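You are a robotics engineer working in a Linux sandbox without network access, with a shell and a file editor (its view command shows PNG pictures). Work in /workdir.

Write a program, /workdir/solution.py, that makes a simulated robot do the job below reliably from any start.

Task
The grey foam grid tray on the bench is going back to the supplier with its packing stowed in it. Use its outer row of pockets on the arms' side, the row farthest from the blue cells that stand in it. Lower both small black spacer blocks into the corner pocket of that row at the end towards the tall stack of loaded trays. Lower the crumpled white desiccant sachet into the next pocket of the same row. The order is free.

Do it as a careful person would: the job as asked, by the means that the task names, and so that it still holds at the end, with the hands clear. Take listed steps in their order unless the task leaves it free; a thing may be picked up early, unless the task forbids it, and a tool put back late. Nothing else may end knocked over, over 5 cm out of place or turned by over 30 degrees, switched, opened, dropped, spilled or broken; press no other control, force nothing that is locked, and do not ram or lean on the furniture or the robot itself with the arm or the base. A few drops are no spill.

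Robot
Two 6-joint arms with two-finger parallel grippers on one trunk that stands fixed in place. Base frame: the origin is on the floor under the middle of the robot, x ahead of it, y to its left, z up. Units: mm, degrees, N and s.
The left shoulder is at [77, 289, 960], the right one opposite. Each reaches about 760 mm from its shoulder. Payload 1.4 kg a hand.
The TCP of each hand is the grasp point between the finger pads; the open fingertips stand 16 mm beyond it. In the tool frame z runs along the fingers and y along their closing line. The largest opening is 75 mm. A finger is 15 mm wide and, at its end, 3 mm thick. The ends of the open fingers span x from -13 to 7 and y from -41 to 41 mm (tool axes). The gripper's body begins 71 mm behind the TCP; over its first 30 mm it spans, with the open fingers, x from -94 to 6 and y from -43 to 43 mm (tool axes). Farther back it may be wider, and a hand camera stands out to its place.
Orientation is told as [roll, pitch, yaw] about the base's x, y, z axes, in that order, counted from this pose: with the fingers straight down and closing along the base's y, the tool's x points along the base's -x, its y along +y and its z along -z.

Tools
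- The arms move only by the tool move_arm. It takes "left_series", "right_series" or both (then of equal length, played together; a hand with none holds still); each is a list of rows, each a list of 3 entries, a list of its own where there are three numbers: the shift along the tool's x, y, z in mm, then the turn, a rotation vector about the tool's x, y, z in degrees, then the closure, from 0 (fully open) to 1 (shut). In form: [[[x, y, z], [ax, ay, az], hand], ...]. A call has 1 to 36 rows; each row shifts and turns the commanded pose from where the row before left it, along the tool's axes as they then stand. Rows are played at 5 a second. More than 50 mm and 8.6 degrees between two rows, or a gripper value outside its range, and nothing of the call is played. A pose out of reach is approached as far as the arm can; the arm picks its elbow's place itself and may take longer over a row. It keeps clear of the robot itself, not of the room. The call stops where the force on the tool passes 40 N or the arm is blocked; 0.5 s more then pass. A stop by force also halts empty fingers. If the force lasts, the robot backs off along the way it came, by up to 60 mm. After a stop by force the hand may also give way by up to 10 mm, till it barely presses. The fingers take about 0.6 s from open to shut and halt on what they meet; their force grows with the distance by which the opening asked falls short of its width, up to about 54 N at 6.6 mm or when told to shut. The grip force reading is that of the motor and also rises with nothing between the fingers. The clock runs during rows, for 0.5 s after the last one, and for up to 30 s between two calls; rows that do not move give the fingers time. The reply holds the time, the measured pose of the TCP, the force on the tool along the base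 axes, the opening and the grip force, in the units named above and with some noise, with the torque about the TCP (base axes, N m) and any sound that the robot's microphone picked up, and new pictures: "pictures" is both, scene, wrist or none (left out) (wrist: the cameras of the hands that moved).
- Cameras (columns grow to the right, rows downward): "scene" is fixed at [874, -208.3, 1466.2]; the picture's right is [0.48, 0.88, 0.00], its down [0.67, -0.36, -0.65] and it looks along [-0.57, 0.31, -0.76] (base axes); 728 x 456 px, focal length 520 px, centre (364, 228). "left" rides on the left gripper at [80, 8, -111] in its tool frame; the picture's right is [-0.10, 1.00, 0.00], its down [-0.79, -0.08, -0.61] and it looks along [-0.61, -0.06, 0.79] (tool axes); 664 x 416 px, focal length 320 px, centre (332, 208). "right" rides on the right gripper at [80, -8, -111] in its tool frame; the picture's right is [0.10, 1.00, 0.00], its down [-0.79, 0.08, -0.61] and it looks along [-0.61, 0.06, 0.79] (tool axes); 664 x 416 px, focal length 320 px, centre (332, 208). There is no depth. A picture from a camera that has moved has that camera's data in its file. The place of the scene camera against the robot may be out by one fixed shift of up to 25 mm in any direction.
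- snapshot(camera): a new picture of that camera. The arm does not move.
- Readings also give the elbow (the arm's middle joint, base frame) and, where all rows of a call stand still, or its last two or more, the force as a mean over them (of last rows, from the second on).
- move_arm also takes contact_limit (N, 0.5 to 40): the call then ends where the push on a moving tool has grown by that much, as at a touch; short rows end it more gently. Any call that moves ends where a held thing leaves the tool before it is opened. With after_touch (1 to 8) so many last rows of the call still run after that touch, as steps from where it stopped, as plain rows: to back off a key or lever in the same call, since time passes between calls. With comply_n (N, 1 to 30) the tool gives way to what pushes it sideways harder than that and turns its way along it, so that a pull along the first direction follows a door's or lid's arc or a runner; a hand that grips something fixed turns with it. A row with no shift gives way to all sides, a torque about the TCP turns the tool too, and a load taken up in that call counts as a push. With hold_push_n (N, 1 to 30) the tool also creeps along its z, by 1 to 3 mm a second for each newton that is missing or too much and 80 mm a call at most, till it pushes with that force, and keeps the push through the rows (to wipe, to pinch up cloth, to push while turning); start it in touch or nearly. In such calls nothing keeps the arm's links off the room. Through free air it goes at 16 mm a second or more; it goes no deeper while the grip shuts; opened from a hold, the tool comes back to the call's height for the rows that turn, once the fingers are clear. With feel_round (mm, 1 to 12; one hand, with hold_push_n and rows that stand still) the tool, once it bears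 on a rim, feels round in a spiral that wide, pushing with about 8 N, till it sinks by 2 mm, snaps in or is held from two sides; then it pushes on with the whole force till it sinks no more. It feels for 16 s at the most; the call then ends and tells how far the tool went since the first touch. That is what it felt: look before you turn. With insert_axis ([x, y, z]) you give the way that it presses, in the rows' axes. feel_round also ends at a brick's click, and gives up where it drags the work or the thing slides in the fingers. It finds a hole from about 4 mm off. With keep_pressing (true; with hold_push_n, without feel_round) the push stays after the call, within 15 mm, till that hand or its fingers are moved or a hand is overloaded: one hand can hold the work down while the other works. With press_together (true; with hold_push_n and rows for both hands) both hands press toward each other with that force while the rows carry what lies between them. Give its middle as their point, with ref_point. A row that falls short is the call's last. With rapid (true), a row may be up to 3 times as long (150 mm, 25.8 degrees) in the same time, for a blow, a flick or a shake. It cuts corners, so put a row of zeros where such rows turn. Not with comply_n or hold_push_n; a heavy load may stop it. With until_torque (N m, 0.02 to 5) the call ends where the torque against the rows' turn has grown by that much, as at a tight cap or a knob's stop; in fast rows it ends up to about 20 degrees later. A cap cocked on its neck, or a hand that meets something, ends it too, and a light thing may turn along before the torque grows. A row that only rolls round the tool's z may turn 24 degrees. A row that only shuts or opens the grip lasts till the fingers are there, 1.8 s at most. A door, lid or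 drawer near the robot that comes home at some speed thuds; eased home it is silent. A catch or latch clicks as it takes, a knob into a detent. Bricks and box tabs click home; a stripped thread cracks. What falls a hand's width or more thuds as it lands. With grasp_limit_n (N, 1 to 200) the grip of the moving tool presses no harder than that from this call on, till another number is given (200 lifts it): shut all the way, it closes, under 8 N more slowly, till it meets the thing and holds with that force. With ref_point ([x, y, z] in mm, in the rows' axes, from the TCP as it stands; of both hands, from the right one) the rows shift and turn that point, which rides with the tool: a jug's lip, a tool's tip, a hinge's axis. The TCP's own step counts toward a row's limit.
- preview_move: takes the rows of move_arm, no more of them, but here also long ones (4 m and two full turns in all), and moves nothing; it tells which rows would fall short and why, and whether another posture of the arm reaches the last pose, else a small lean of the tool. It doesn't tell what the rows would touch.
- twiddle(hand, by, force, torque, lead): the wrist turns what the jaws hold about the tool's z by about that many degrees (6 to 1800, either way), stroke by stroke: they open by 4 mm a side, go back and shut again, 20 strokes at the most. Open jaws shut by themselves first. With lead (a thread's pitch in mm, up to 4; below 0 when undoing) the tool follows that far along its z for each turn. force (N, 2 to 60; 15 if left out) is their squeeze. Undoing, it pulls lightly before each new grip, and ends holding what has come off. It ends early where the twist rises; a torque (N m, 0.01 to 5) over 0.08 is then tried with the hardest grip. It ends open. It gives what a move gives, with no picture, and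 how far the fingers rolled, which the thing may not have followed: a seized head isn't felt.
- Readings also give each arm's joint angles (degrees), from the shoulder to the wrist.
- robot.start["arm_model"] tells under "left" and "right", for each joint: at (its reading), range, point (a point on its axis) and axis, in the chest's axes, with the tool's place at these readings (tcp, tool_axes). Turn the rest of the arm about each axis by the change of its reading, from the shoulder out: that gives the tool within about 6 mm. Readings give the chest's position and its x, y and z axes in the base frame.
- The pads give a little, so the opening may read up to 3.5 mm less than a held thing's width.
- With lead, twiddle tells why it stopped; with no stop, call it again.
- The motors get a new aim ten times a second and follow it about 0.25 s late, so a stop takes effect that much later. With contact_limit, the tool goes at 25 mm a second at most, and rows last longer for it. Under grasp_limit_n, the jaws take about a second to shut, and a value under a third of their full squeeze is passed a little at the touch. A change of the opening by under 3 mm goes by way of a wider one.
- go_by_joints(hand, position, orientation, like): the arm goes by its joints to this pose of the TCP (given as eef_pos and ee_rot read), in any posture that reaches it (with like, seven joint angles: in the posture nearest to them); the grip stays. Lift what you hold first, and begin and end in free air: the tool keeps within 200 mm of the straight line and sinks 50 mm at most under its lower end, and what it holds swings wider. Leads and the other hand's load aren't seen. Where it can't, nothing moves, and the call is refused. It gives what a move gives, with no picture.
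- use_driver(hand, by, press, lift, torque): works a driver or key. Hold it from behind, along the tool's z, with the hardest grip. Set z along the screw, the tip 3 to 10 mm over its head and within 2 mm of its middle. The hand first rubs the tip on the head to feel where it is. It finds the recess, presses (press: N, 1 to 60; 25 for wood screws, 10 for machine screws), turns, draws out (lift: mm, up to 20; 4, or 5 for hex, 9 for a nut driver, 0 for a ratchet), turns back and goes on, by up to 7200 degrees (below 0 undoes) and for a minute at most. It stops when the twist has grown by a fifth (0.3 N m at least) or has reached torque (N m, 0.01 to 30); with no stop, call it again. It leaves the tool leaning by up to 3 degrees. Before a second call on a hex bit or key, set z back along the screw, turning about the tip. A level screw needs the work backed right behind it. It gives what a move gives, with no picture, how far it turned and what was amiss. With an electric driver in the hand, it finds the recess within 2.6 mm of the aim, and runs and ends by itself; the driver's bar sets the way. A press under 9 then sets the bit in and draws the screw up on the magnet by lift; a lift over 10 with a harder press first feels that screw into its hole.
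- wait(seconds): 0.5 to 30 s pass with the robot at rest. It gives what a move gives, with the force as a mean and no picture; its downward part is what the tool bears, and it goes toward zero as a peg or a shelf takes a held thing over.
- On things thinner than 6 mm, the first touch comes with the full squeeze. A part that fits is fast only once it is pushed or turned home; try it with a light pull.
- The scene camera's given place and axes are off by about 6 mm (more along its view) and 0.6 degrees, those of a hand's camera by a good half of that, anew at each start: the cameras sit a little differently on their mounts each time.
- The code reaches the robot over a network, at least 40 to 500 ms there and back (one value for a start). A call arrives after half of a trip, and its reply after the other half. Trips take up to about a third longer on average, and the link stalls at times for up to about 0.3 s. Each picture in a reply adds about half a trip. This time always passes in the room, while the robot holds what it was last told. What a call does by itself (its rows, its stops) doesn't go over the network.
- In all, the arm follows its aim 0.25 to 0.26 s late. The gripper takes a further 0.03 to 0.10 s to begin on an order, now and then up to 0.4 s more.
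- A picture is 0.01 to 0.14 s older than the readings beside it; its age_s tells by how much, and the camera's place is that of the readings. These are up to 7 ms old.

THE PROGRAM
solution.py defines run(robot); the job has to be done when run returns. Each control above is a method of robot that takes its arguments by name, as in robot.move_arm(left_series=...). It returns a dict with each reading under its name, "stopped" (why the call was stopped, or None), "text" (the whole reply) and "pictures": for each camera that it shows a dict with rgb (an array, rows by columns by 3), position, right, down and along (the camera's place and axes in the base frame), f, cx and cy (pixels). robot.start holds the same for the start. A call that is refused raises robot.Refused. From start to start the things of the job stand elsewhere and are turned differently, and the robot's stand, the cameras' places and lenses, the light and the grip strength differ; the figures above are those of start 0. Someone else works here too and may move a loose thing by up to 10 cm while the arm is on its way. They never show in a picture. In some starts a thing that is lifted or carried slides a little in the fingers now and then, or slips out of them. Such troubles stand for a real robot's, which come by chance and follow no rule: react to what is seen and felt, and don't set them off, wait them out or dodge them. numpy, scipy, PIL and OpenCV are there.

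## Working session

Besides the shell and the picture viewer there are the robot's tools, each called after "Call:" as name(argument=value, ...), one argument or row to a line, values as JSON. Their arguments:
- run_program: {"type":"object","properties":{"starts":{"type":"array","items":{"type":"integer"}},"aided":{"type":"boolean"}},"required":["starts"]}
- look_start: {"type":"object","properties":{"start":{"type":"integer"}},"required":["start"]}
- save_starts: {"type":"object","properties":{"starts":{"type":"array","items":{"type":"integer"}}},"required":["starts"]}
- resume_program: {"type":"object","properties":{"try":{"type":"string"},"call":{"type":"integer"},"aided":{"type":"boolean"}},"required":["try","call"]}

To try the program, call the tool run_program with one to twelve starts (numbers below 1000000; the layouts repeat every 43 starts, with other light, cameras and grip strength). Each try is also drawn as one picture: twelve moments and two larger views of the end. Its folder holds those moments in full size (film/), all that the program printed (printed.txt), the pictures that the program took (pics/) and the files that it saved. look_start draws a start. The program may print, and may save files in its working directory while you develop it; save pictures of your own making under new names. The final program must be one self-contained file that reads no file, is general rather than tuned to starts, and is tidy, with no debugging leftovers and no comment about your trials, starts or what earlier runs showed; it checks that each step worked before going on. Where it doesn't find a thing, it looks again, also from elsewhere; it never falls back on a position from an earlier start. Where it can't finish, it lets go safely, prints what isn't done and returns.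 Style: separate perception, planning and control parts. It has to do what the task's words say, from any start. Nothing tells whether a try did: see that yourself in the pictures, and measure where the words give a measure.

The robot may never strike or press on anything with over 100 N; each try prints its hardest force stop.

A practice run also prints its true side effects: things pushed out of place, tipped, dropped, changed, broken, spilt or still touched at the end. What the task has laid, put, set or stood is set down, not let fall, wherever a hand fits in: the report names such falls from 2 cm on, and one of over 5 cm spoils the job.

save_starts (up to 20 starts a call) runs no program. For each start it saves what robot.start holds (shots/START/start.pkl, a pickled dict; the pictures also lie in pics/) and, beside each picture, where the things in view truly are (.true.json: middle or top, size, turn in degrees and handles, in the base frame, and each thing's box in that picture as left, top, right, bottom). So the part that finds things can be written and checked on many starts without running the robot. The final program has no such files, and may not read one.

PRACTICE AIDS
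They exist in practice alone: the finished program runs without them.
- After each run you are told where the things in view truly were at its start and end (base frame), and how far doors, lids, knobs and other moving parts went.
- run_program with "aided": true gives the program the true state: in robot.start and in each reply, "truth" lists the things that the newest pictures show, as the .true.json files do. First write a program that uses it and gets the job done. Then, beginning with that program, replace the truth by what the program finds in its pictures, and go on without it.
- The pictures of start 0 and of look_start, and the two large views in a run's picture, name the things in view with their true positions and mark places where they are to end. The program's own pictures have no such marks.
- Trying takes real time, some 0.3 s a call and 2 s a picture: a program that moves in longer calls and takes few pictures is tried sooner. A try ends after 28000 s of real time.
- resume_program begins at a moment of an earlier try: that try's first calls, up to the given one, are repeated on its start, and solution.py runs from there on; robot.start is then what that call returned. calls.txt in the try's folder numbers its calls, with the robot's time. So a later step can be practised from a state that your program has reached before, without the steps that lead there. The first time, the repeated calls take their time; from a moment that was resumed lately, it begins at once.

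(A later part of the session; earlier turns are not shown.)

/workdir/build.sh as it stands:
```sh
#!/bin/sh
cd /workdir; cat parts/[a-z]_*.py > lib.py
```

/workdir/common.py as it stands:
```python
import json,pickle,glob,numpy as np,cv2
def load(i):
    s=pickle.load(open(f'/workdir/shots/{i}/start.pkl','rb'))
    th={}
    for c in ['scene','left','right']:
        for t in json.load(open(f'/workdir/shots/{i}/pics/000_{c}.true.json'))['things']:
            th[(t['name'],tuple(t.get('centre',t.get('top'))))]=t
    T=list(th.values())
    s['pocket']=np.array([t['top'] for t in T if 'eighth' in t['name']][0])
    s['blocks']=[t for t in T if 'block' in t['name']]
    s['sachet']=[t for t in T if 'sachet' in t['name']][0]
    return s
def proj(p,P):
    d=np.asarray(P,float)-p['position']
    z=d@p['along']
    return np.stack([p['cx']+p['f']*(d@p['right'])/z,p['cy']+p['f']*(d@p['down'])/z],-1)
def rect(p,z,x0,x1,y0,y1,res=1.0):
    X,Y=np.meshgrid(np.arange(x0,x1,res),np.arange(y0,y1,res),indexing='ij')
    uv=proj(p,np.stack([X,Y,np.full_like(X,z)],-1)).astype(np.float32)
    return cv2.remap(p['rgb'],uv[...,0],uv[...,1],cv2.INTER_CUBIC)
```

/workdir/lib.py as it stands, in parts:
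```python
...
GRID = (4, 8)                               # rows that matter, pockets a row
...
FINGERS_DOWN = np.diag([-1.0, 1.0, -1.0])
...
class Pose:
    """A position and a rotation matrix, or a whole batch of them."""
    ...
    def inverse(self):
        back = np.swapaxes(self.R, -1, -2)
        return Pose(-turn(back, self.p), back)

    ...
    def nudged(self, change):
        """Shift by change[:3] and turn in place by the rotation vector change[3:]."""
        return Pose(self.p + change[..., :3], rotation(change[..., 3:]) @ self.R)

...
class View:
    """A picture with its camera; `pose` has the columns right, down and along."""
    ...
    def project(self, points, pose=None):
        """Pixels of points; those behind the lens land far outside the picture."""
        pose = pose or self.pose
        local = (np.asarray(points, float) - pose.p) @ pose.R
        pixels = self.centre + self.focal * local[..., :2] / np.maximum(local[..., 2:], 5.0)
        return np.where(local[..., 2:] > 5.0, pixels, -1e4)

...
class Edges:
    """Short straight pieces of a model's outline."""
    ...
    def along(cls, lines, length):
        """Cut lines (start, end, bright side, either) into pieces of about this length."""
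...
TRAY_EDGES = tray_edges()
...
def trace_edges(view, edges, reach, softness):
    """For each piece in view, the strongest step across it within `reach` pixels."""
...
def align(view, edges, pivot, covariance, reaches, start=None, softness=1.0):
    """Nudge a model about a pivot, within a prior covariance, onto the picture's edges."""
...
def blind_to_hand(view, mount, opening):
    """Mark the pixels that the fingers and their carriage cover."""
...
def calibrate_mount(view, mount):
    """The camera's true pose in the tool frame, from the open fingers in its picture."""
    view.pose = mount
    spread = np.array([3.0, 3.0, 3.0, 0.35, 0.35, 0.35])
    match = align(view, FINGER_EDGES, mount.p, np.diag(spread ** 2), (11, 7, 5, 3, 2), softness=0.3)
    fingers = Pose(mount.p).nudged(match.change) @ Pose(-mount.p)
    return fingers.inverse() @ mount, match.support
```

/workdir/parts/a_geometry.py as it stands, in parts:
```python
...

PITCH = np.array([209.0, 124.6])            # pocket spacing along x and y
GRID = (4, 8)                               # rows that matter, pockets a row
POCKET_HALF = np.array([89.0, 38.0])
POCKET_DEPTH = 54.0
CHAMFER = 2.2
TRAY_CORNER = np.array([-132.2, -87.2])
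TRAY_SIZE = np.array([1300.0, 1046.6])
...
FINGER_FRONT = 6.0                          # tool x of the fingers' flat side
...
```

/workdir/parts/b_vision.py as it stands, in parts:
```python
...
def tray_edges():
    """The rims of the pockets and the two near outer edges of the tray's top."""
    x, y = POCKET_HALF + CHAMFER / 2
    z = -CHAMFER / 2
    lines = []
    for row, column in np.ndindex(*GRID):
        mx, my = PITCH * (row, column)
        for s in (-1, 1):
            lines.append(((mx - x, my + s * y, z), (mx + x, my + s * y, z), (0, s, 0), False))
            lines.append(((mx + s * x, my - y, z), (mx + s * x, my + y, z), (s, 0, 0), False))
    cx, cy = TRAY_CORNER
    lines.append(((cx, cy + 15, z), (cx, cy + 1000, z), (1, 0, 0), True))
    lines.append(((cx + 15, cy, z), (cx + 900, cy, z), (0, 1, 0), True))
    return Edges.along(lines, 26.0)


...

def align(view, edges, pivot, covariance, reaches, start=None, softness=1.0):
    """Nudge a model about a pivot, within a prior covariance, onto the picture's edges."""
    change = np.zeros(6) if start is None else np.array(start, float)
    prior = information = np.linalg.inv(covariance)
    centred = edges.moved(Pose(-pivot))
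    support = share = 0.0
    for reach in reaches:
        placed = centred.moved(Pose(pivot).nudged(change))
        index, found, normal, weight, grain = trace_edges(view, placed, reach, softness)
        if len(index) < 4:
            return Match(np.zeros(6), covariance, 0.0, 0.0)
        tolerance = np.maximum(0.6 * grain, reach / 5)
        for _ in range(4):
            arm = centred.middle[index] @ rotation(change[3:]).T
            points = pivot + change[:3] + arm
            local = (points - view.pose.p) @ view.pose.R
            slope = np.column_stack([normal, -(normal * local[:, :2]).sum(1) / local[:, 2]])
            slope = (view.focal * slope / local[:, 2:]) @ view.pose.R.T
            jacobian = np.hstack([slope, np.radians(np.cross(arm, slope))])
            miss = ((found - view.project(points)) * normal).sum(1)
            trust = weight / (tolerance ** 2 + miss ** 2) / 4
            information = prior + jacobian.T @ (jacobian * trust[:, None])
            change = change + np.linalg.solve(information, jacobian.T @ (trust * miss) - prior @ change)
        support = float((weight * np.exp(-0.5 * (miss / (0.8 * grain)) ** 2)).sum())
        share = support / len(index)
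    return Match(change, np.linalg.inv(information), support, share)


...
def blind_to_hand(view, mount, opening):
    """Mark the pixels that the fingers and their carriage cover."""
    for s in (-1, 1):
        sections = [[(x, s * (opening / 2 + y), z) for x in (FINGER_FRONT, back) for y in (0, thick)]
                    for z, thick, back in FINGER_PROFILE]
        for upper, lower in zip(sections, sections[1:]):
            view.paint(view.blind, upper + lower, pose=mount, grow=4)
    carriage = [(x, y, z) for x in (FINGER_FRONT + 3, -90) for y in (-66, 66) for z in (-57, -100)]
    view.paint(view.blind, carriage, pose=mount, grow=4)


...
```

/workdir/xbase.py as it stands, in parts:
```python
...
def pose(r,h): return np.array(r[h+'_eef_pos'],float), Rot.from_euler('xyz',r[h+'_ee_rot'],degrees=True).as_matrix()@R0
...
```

```bash
cd /workdir; cat > t_ov.py <<'EOF'
from lib import *
from common import load
import pickle
def toolpose(r,h): return Pose(r[h+'_eef_pos'],Rotation.from_euler('xyz',r[h+'_ee_rot'],degrees=True).as_matrix()@FINGERS_DOWN)
O=pickle.load(open('err.pkl','rb'))
ims=[]
for st,k in ((20,4),(20,5),(0,5),(0,6)):
    L=[r for r in pickle.load(open(f'runs/006_start{st}/log.pkl','rb')) if 'right' in r['pictures']]
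    s=load(st); tray=Pose(np.r_[s['pocket'][:2],798])
    v=View(L[0]['pictures']['right']); stated=toolpose(L[0],'right').inverse()@v.stated
    mount,sup=calibrate_mount(v,stated)
    p,R,e,C,sup=O[st][k]; v=View(L[k]['pictures']['right']); v.pose=tray.inverse()@Pose(p,R).nudged(e)@mount
    im=cv2.resize(np.clip(v.rgb[:,:,::-1]*1.3,0,255).astype(np.uint8),None,fx=3,fy=3,interpolation=cv2.INTER_CUBIC)
    for a,c in zip(v.project(TRAY_EDGES.middle-TRAY_EDGES.half*.4),v.project(TRAY_EDGES.middle+TRAY_EDGES.half*.4)):
        if min(a[0],c[0])>-3000: cv2.line(im,tuple((a*3).astype(int)),tuple((c*3).astype(int)),(0,255,0))
    ims.append(im[130:880,620:1500])
cv2.imwrite('v/a.png',np.vstack([np.hstack(ims[:2]),np.hstack(ims[2:])]))
EOF
python t_ov.py
```

```text
(no output)
```

View /workdir/v/a.png

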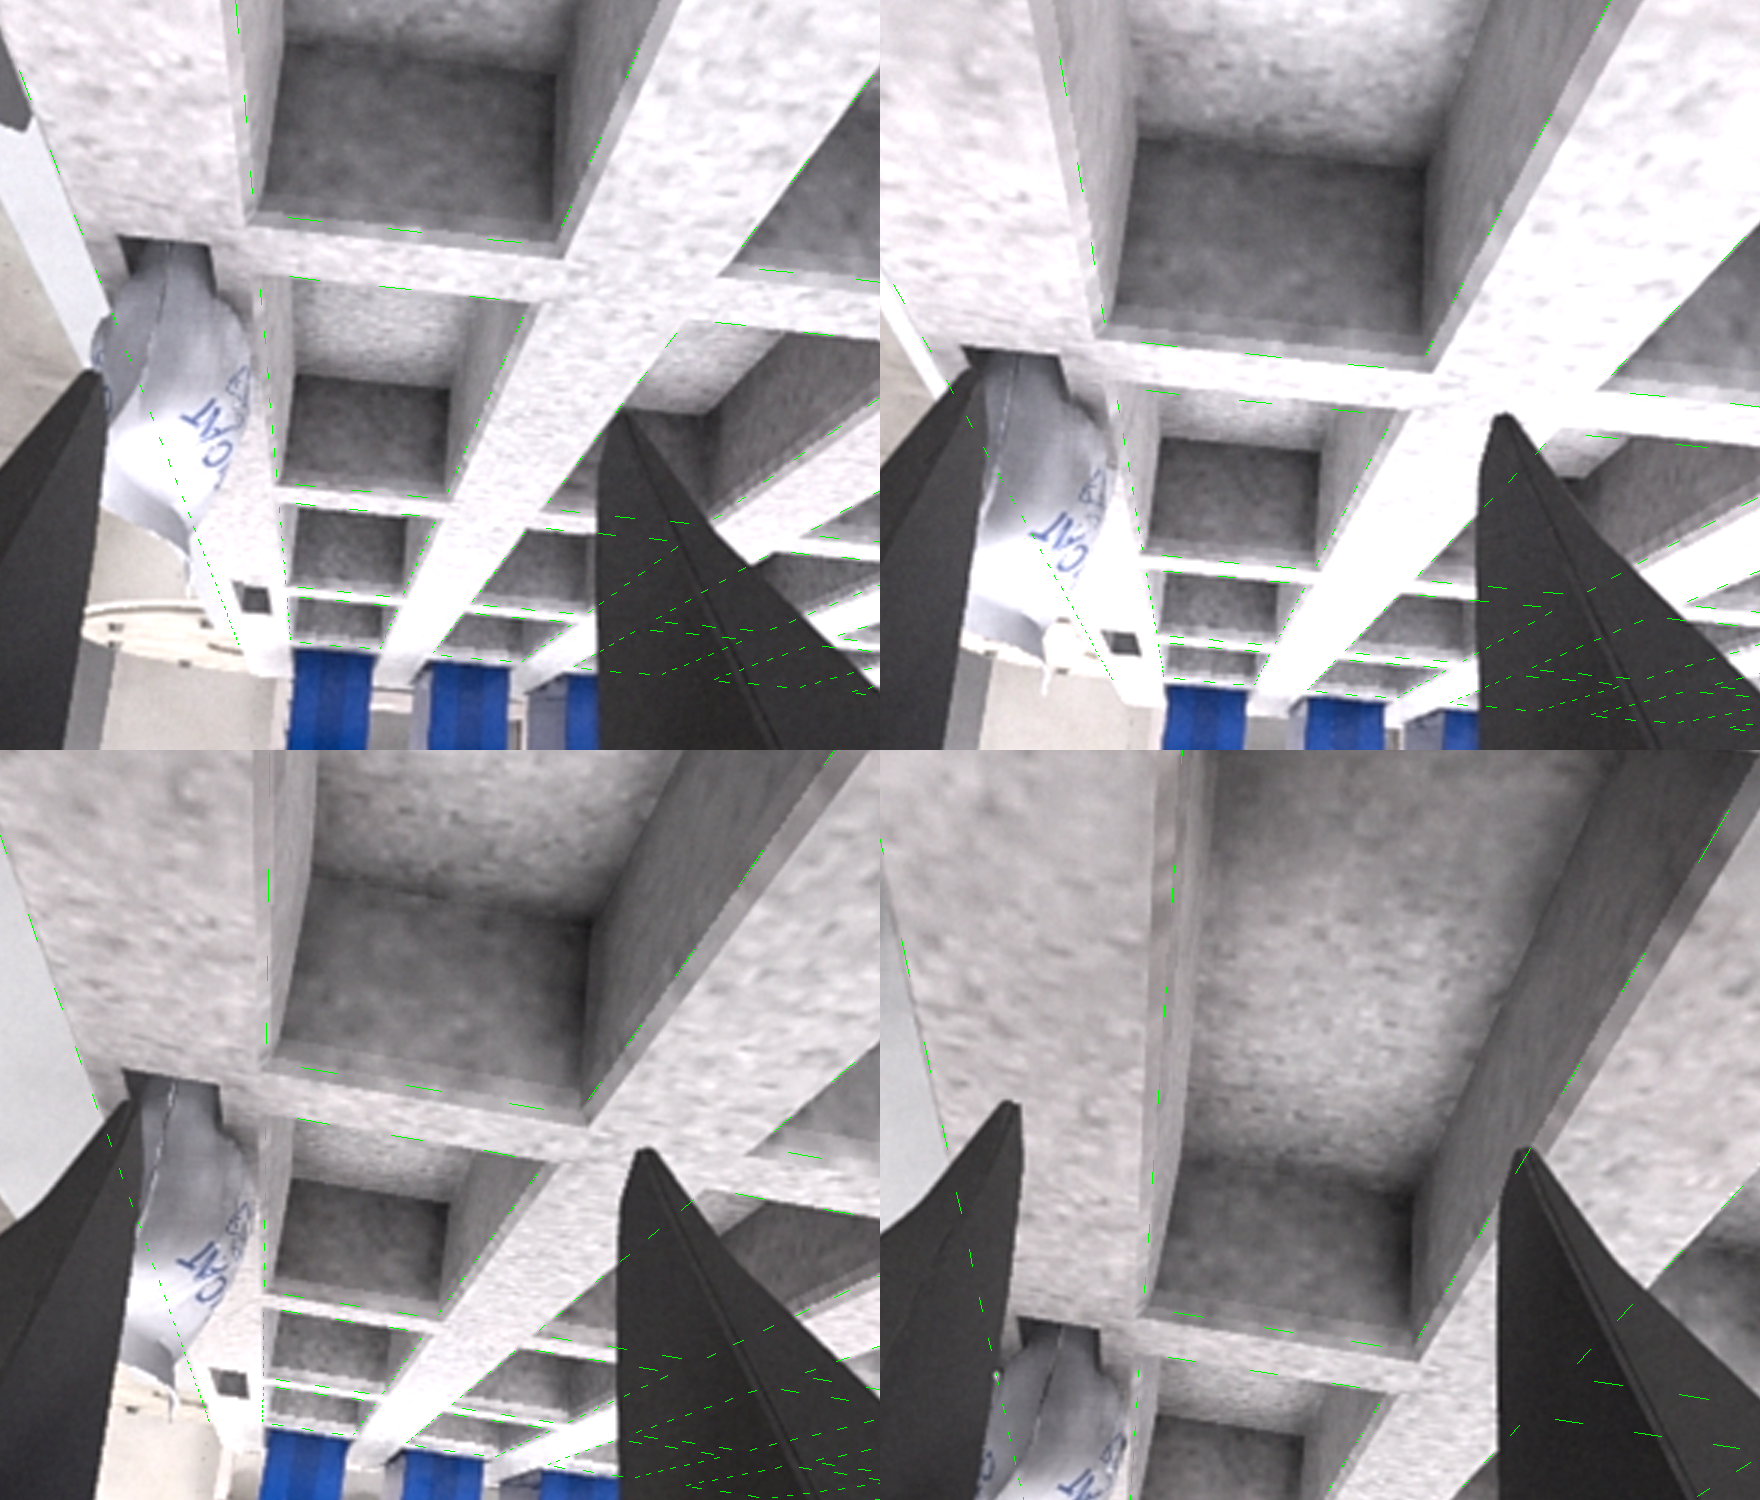

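```bash
cd /workdir; cat > t_ba.py <<'EOF'
from lib import *
import lib
from common import load
import pickle
np.set_printoptions(suppress=True,linewidth=200,precision=2)
def toolpose(r,h): return Pose(r[h+'_eef_pos'],Rotation.from_euler('xyz',r[h+'_ee_rot'],degrees=True).as_matrix()@FINGERS_DOWN)
O=pickle.load(open('err.pkl','rb'))
V=[]
for st in (0,2,20):
    L=[r for r in pickle.load(open(f'runs/006_start{st}/log.pkl','rb')) if 'right' in r['pictures']]
    s=load(st); tray=Pose(np.r_[s['pocket'][:2],798])
    v=View(L[0]['pictures']['right']); stated=toolpose(L[0],'right').inverse()@v.stated
    mount,sup=calibrate_mount(v,stated)
    for k,(p,R,e,C,sup) in enumerate(O[st]):
        v=View(L[k]['pictures']['right']); blind_to_hand(v,mount,75); v.pose=tray.inverse()@Pose(p,R).nudged(e)@mount; v.mount=mount; V.append(v)
def edges(P):
    px,x,y,cx,cy,cz=P; lines=[];z=0
    for row,column in np.ndindex(*GRID):
        mx,my=px*row,124.6*column
        for s in (-1,1):
            lines.append(((mx-88,my+s*y,z),(mx+88,my+s*y,z),(0,s,0),False))
            lines.append(((mx+s*x,my-38,z),(mx+s*x,my+38,z),(s,0,0),False))
    lines.append(((cx,-70,cz),(cx,900,cz),(1,0,0),True))
    lines.append(((-115,cy,cz),(760,cy,cz),(0,1,0),True))
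    return Edges.along(lines,26.)
P=np.array([209,92,41,-132.2,-87.2,-1])
cov=np.diag(np.array([6,6,6,1,1,1.])**2)
for it in range(7):
    E=edges(P); dE=[edges(P+d).middle for d in np.eye(6)*.5]
    H=np.eye(6)*.01;g=np.zeros(6);sup=0;RES=[]
    for v in V:
        a=v.pose@v.mount.inverse()
        m=align(v,E,a.p,cov,[5,3,2],softness=.6); sup+=m.support
        v.pose=(Pose(a.p).nudged(m.change)@Pose(-a.p)).inverse()@v.pose
        idx,found,n,w,gr=trace_edges(v,E,3,.6)
        base=v.project(E.middle[idx]); miss=((found-base)*n).sum(1)
        J=np.stack([((v.project(d[idx])-base)*n).sum(1)*2 for d in dE],1)
        Jp=np.stack([((v.project(E.middle[idx],v.pose.nudged(d*.01))-base)*n).sum(1)*100 for d in np.eye(6)],1)
        W=w/(0.5**2+miss**2)
        A=Jp.T@(Jp*W[:,None])+np.eye(6)*1e-3;B=Jp.T@(J*W[:,None])
        H+=J.T@(J*W[:,None])-B.T@np.linalg.solve(A,B); g+=J.T@(W*miss)-B.T@np.linalg.solve(A,Jp.T@(W*miss))
        RES+=list(miss[w>.8])
    P=P+1.5*np.linalg.solve(H,g); print(P,np.sqrt(np.diag(np.linalg.inv(H))),round(sup),np.median(np.abs(RES)))
ims=[]
for k in (28,29,5,6):
    v=V[k]
    im=cv2.resize(np.clip(v.rgb[:,:,::-1]*1.3,0,255).astype(np.uint8),None,fx=3,fy=3,interpolation=cv2.INTER_CUBIC)
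    for a,c in zip(v.project(E.middle-E.half*.4),v.project(E.middle+E.half*.4)):
        if min(a[0],c[0])>-3000: cv2.line(im,tuple((a*3).astype(int)),tuple((c*3).astype(int)),(0,0,255))
    ims.append(im[130:680,620:1500])
cv2.imwrite('v/a.png',np.vstack([np.hstack(ims[:2]),np.hstack(ims[2:])]))
EOF
python t_ba.py
```

```text
[ 209.42   92.67   41.28 -133.59  -88.07   -2.2 ] [0.17 0.09 0.03 0.16 0.08 0.15] 3561 0.3380565270781579
[ 209.37   92.7    41.39 -133.65  -88.19   -2.13] [0.16 0.08 0.02 0.14 0.07 0.13] 3697 0.27323804050686396
[ 209.34   92.69   41.41 -133.66  -88.22   -2.08] [0.16 0.08 0.02 0.14 0.07 0.13] 3717 0.2563123516738427
[ 209.34   92.69   41.41 -133.67  -88.22   -2.04] [0.16 0.08 0.02 0.14 0.07 0.13] 3718 0.2536590546369494
[ 209.32   92.68   41.41 -133.67  -88.22   -2.04] [0.16 0.08 0.02 0.14 0.07 0.13] 3718 0.2501298151910184
[ 209.32   92.68   41.41 -133.68  -88.23   -2.03] [0.16 0.08 0.02 0.14 0.07 0.13] 3721 0.24922896176576226
[ 209.32   92.68   41.41 -133.68  -88.23   -2.03] [0.16 0.08 0.02 0.14 0.07 0.13] 3720 0.2493838369846159
```

View /workdir/v/a.png

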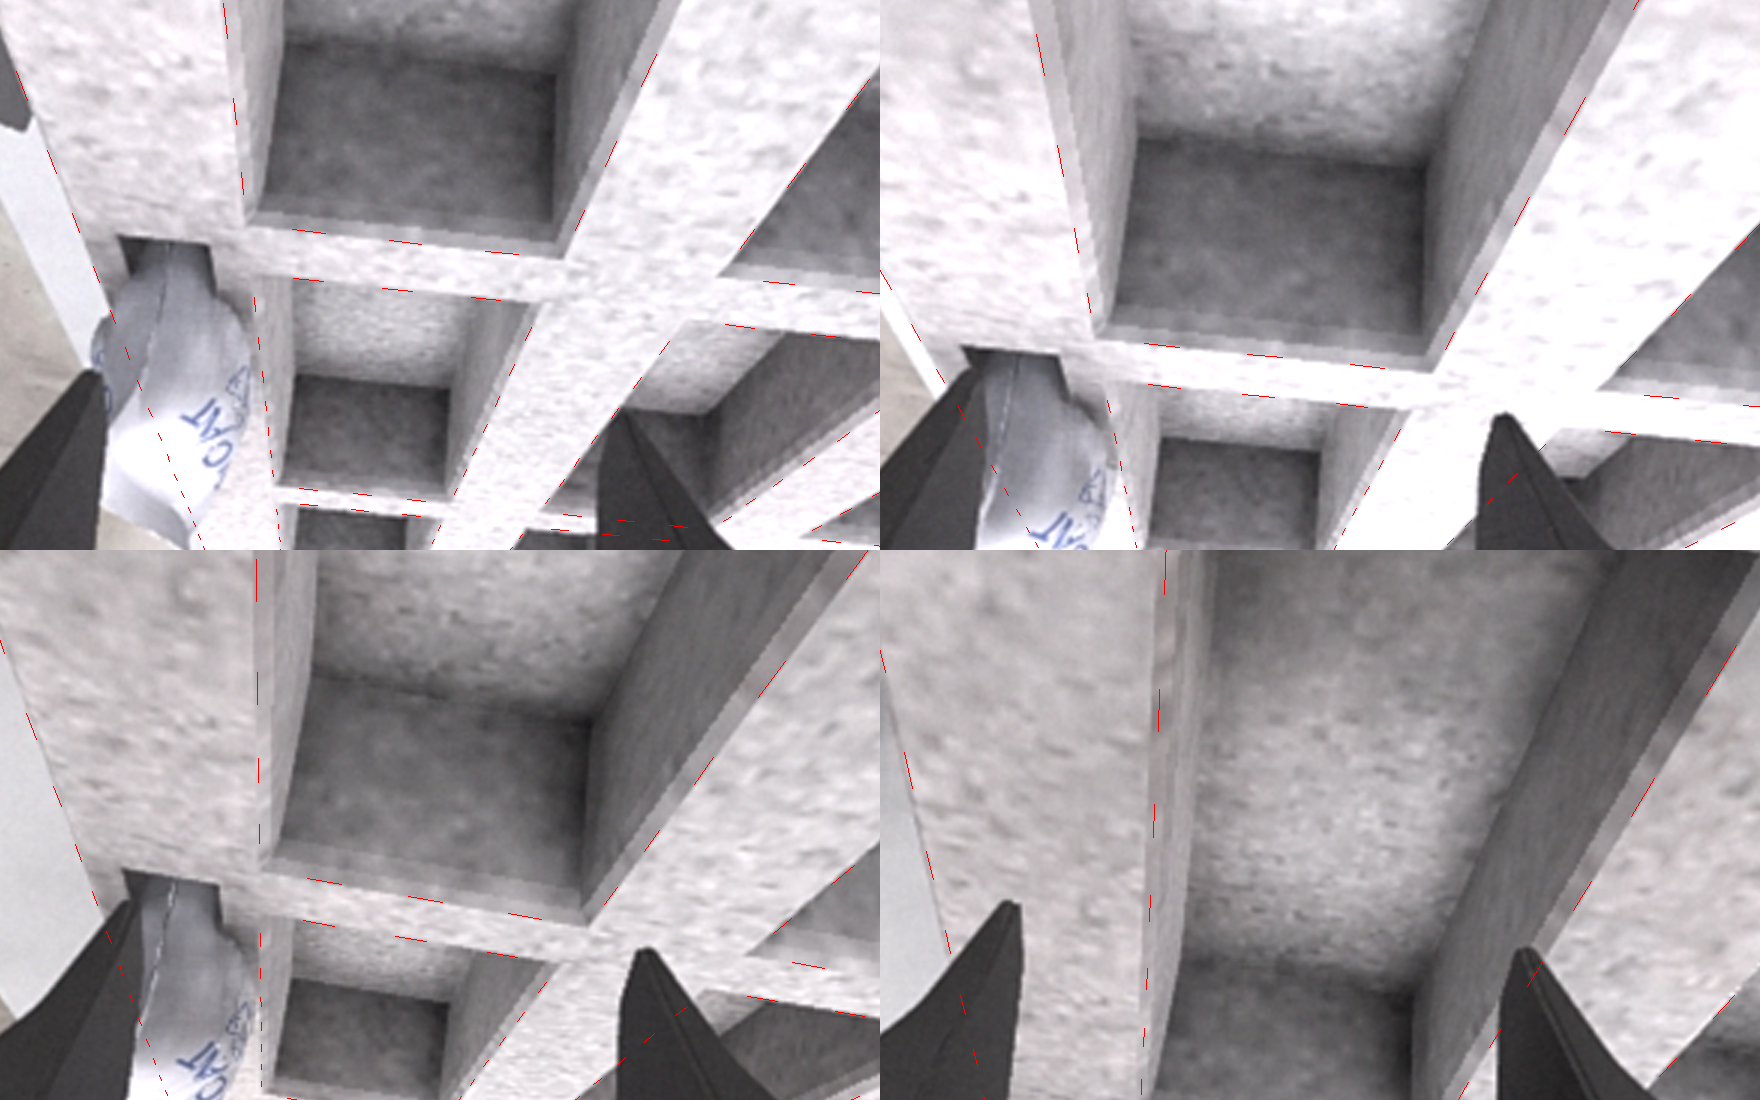

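```bash
cd /workdir; python - <<'EOF'
a=open('parts/a_geometry.py').read()
a=a.replace('PITCH = np.array([209.0, 124.6]) ','PITCH = np.array([209.3, 124.6]) ')
a=a.replace('CHAMFER = 2.2\n','MOUTH_HALF = np.array([92.7, 41.4])         # upper edge of the bevel round a pocket\n')
a=a.replace('TRAY_CORNER = np.array([-132.2, -87.2])','TRAY_CORNER = np.array([-133.7, -88.2])')
open('parts/a_geometry.py','w').write(a)
b=open('parts/b_vision.py').read()
old=b[b.index('    x, y = POCKET_HALF + CHAMFER / 2'):b.index('    return Edges.along(lines, 26.0)')]
new='''    (x, y), (length, width) = MOUTH_HALF, POCKET_HALF
    lines = []
    for row, column in np.ndindex(*GRID):
        mx, my = PITCH * (row, column)
        for s in (-1, 1):
            lines.append(((mx - length, my + s * y, 0), (mx + length, my + s * y, 0), (0, s, 0), False))
            lines.append(((mx + s * x, my - width, 0), (mx + s * x, my + width, 0), (s, 0, 0), False))
    cx, cy = TRAY_CORNER
    lines.append(((cx, cy + 18, -2), (cx, cy + 1000, -2), (1, 0, 0), True))
    lines.append(((cx + 18, cy, -2), (cx + 900, cy, -2), (0, 1, 0), True))
'''
b=b.replace(old,new).replace('start=None, softness=1.0','start=None, softness=0.6')
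b=b.replace("for x in (FINGER_FRONT + 3, -90) for y in (-66, 66) for z in (-57, -100)]","for x in (FINGER_FRONT + 2, -60) for y in (-62, 62) for z in (-61, -100)]")
open('parts/b_vision.py','w').write(b)
EOF
./build.sh; python t_err.py > /tmp/o.txt; sed -i "s/for kind in (.*/for kind in ('j','jb','jg','js','jgs','jgts'):/" t_err2.py; python t_err2.py
```

```text
j
   0 chi 2.33 rms [2.3 1.8 1.6 0.2 0.3 0.3] [-0.4  3.  -3.5  4.4 -1.7 -3.2]
   2 chi 3.33 rms [1.8 1.7 2.4 0.3 0.2 0.3] [ 0.2 -1.1  2.7 -2.6  0.1 -2.1]
   20 chi 2.42 rms [2.3 2.  1.5 0.3 0.3 0.2] [ 0.3  2.  -2.4  2.9 -2.1  0.4]
jb
   0 chi 1.48 rms [1.7 1.5 1.1 0.2 0.3 0.3] [ 0.   1.  -0.4  3.5 -1.8 -2.8  9.9  2.  -1.1]
   2 chi 2.32 rms [1.9 1.5 1.6 0.2 0.3 0.3] [-0.5  0.2  0.5 -2.1  0.2 -2.7 -8.8  2.6  0.2]
   20 chi 1.79 rms [2.2 1.4 1.4 0.3 0.3 0.2] [ 0.5  0.5 -0.4  2.5 -2.   0.6  6.9  0.4 -2.2]
jg
   0 chi 2.09 rms [2.2 1.8 1.4 0.2 0.2 0.3] [-0.4  3.3 -3.2  4.1 -1.9 -3.1 -0.2 -0.3  0.8  0.9]
   2 chi 1.8 rms [1.6 1.7 1.5 0.2 0.2 0.3] [ 0.4 -2.9  1.6 -2.6  0.  -1.9  1.4  1.3 -0.3 -0.8]
   20 chi 2.12 rms [2.3 2.1 1.4 0.3 0.1 0.2] [ 0.3  1.9 -2.1  2.5 -2.1  0.5 -0.1 -0.1  0.9  0.6]
[[-1.1 -1.8 -1.2 -0.2 -0.3 -0.2]
 [-0.5 -2.8  1.  -0.5 -0.1 -0.3]
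 [ 4.8 -0.5  2.7 -0.5 -0.2  0. ]
 [-2.6  0.3 -3.1  0.  -0.1  0.2]
 [ 3.3 -1.9 -0.2 -0.1  0.   0. ]
 [ 4.3 -1.9 -0.1 -0.1  0.1  0. ]
 [ 3.1 -1.9  0.6 -0.2  0.  -0.1]
 [ 0.2  1.  -0.   0.2 -0.   0.2]
 [-1.1  2.4 -0.5  0.1  0.1  0.3]
 [ 0.3  2.3 -1.5  0.3  0.2 -0.1]
 [-0.5  3.6 -0.9  0.6 -0.   0.3]
 [ 0.1  2.1  1.   0.2  0.3  0.2]]
js
   0 chi 1.13 rms [1.7 0.8 1.2 0.3 0.2 0.3] [-0.1  3.  -3.5  4.4 -1.8 -3.1 -1.5 -0.2  0.1 -0.3 -1.5 -0.3]
   2 chi 1.78 rms [1.9 1.5 1.3 0.2 0.2 0.3] [ 0.4 -1.4  3.  -2.7 -0.1 -1.9 -0.4  0.7 -0.8 -0.5  0.5 -0.2]
   20 chi 1.27 rms [2.2 0.8 1.3 0.3 0.1 0.2] [ 0.2  1.9 -2.2  2.8 -2.   0.4 -1.5 -0.2 -0.3 -0.4 -1.2 -0.2]
jgs
   0 chi 1.04 rms [1.7 0.8 1.2 0.2 0.2 0.2] [-0.1  2.2 -2.8  4.2 -1.7 -3.1  0.7 -0.7  0.8 -1.1 -1.5 -0.5  0.2  0.1 -2.1 -0.3]
   2 chi 1.45 rms [1.6 1.7 1.1 0.2 0.1 0.3] [ 0.4 -1.4  1.4 -3.1 -0.  -1.9  0.   1.6  1.  -0.6 -0.4  1.  -0.2  0.6  0.1 -0.2]
   20 chi 1.08 rms [2.  0.7 1.4 0.3 0.2 0.2] [ 0.2  1.2 -1.7  2.2 -2.   0.4  0.6 -0.5  1.7 -0.6 -1.5 -0.3  0.2  0.5 -1.5 -0.2]
jgts
   0 chi 0.95 rms [1.7 0.9 1.3 0.2 0.2 0.2] [-0.   2.3 -2.9  4.4 -1.8 -1.3 -0.6 -1.8  0.  -0.1 -0.2 -1.7  0.8 -0.8  1.  -0.5 -1.6 -0.5  0.3  0.1 -2.1 -0.2]
   2 chi 1.2 rms [1.7 1.4 1.1 0.2 0.1 0.2] [ 0.2 -0.2  1.1 -2.4  0.1 -0.7  1.7 -0.2 -0.7  0.  -0.5 -1.2 -0.6  0.9  1.5 -0.3 -0.5  0.9 -0.3  0.5 -0.2 -0.1]
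   20 chi 0.98 rms [1.9 0.9 1.3 0.3 0.1 0.2] [ 0.4  0.9 -2.1  2.5 -2.   0.1  0.2 -0.6  2.3 -0.   0.2  0.4  0.7 -0.1  1.3 -0.7 -1.5 -0.4  0.1  0.3 -1.2 -0.2]
```

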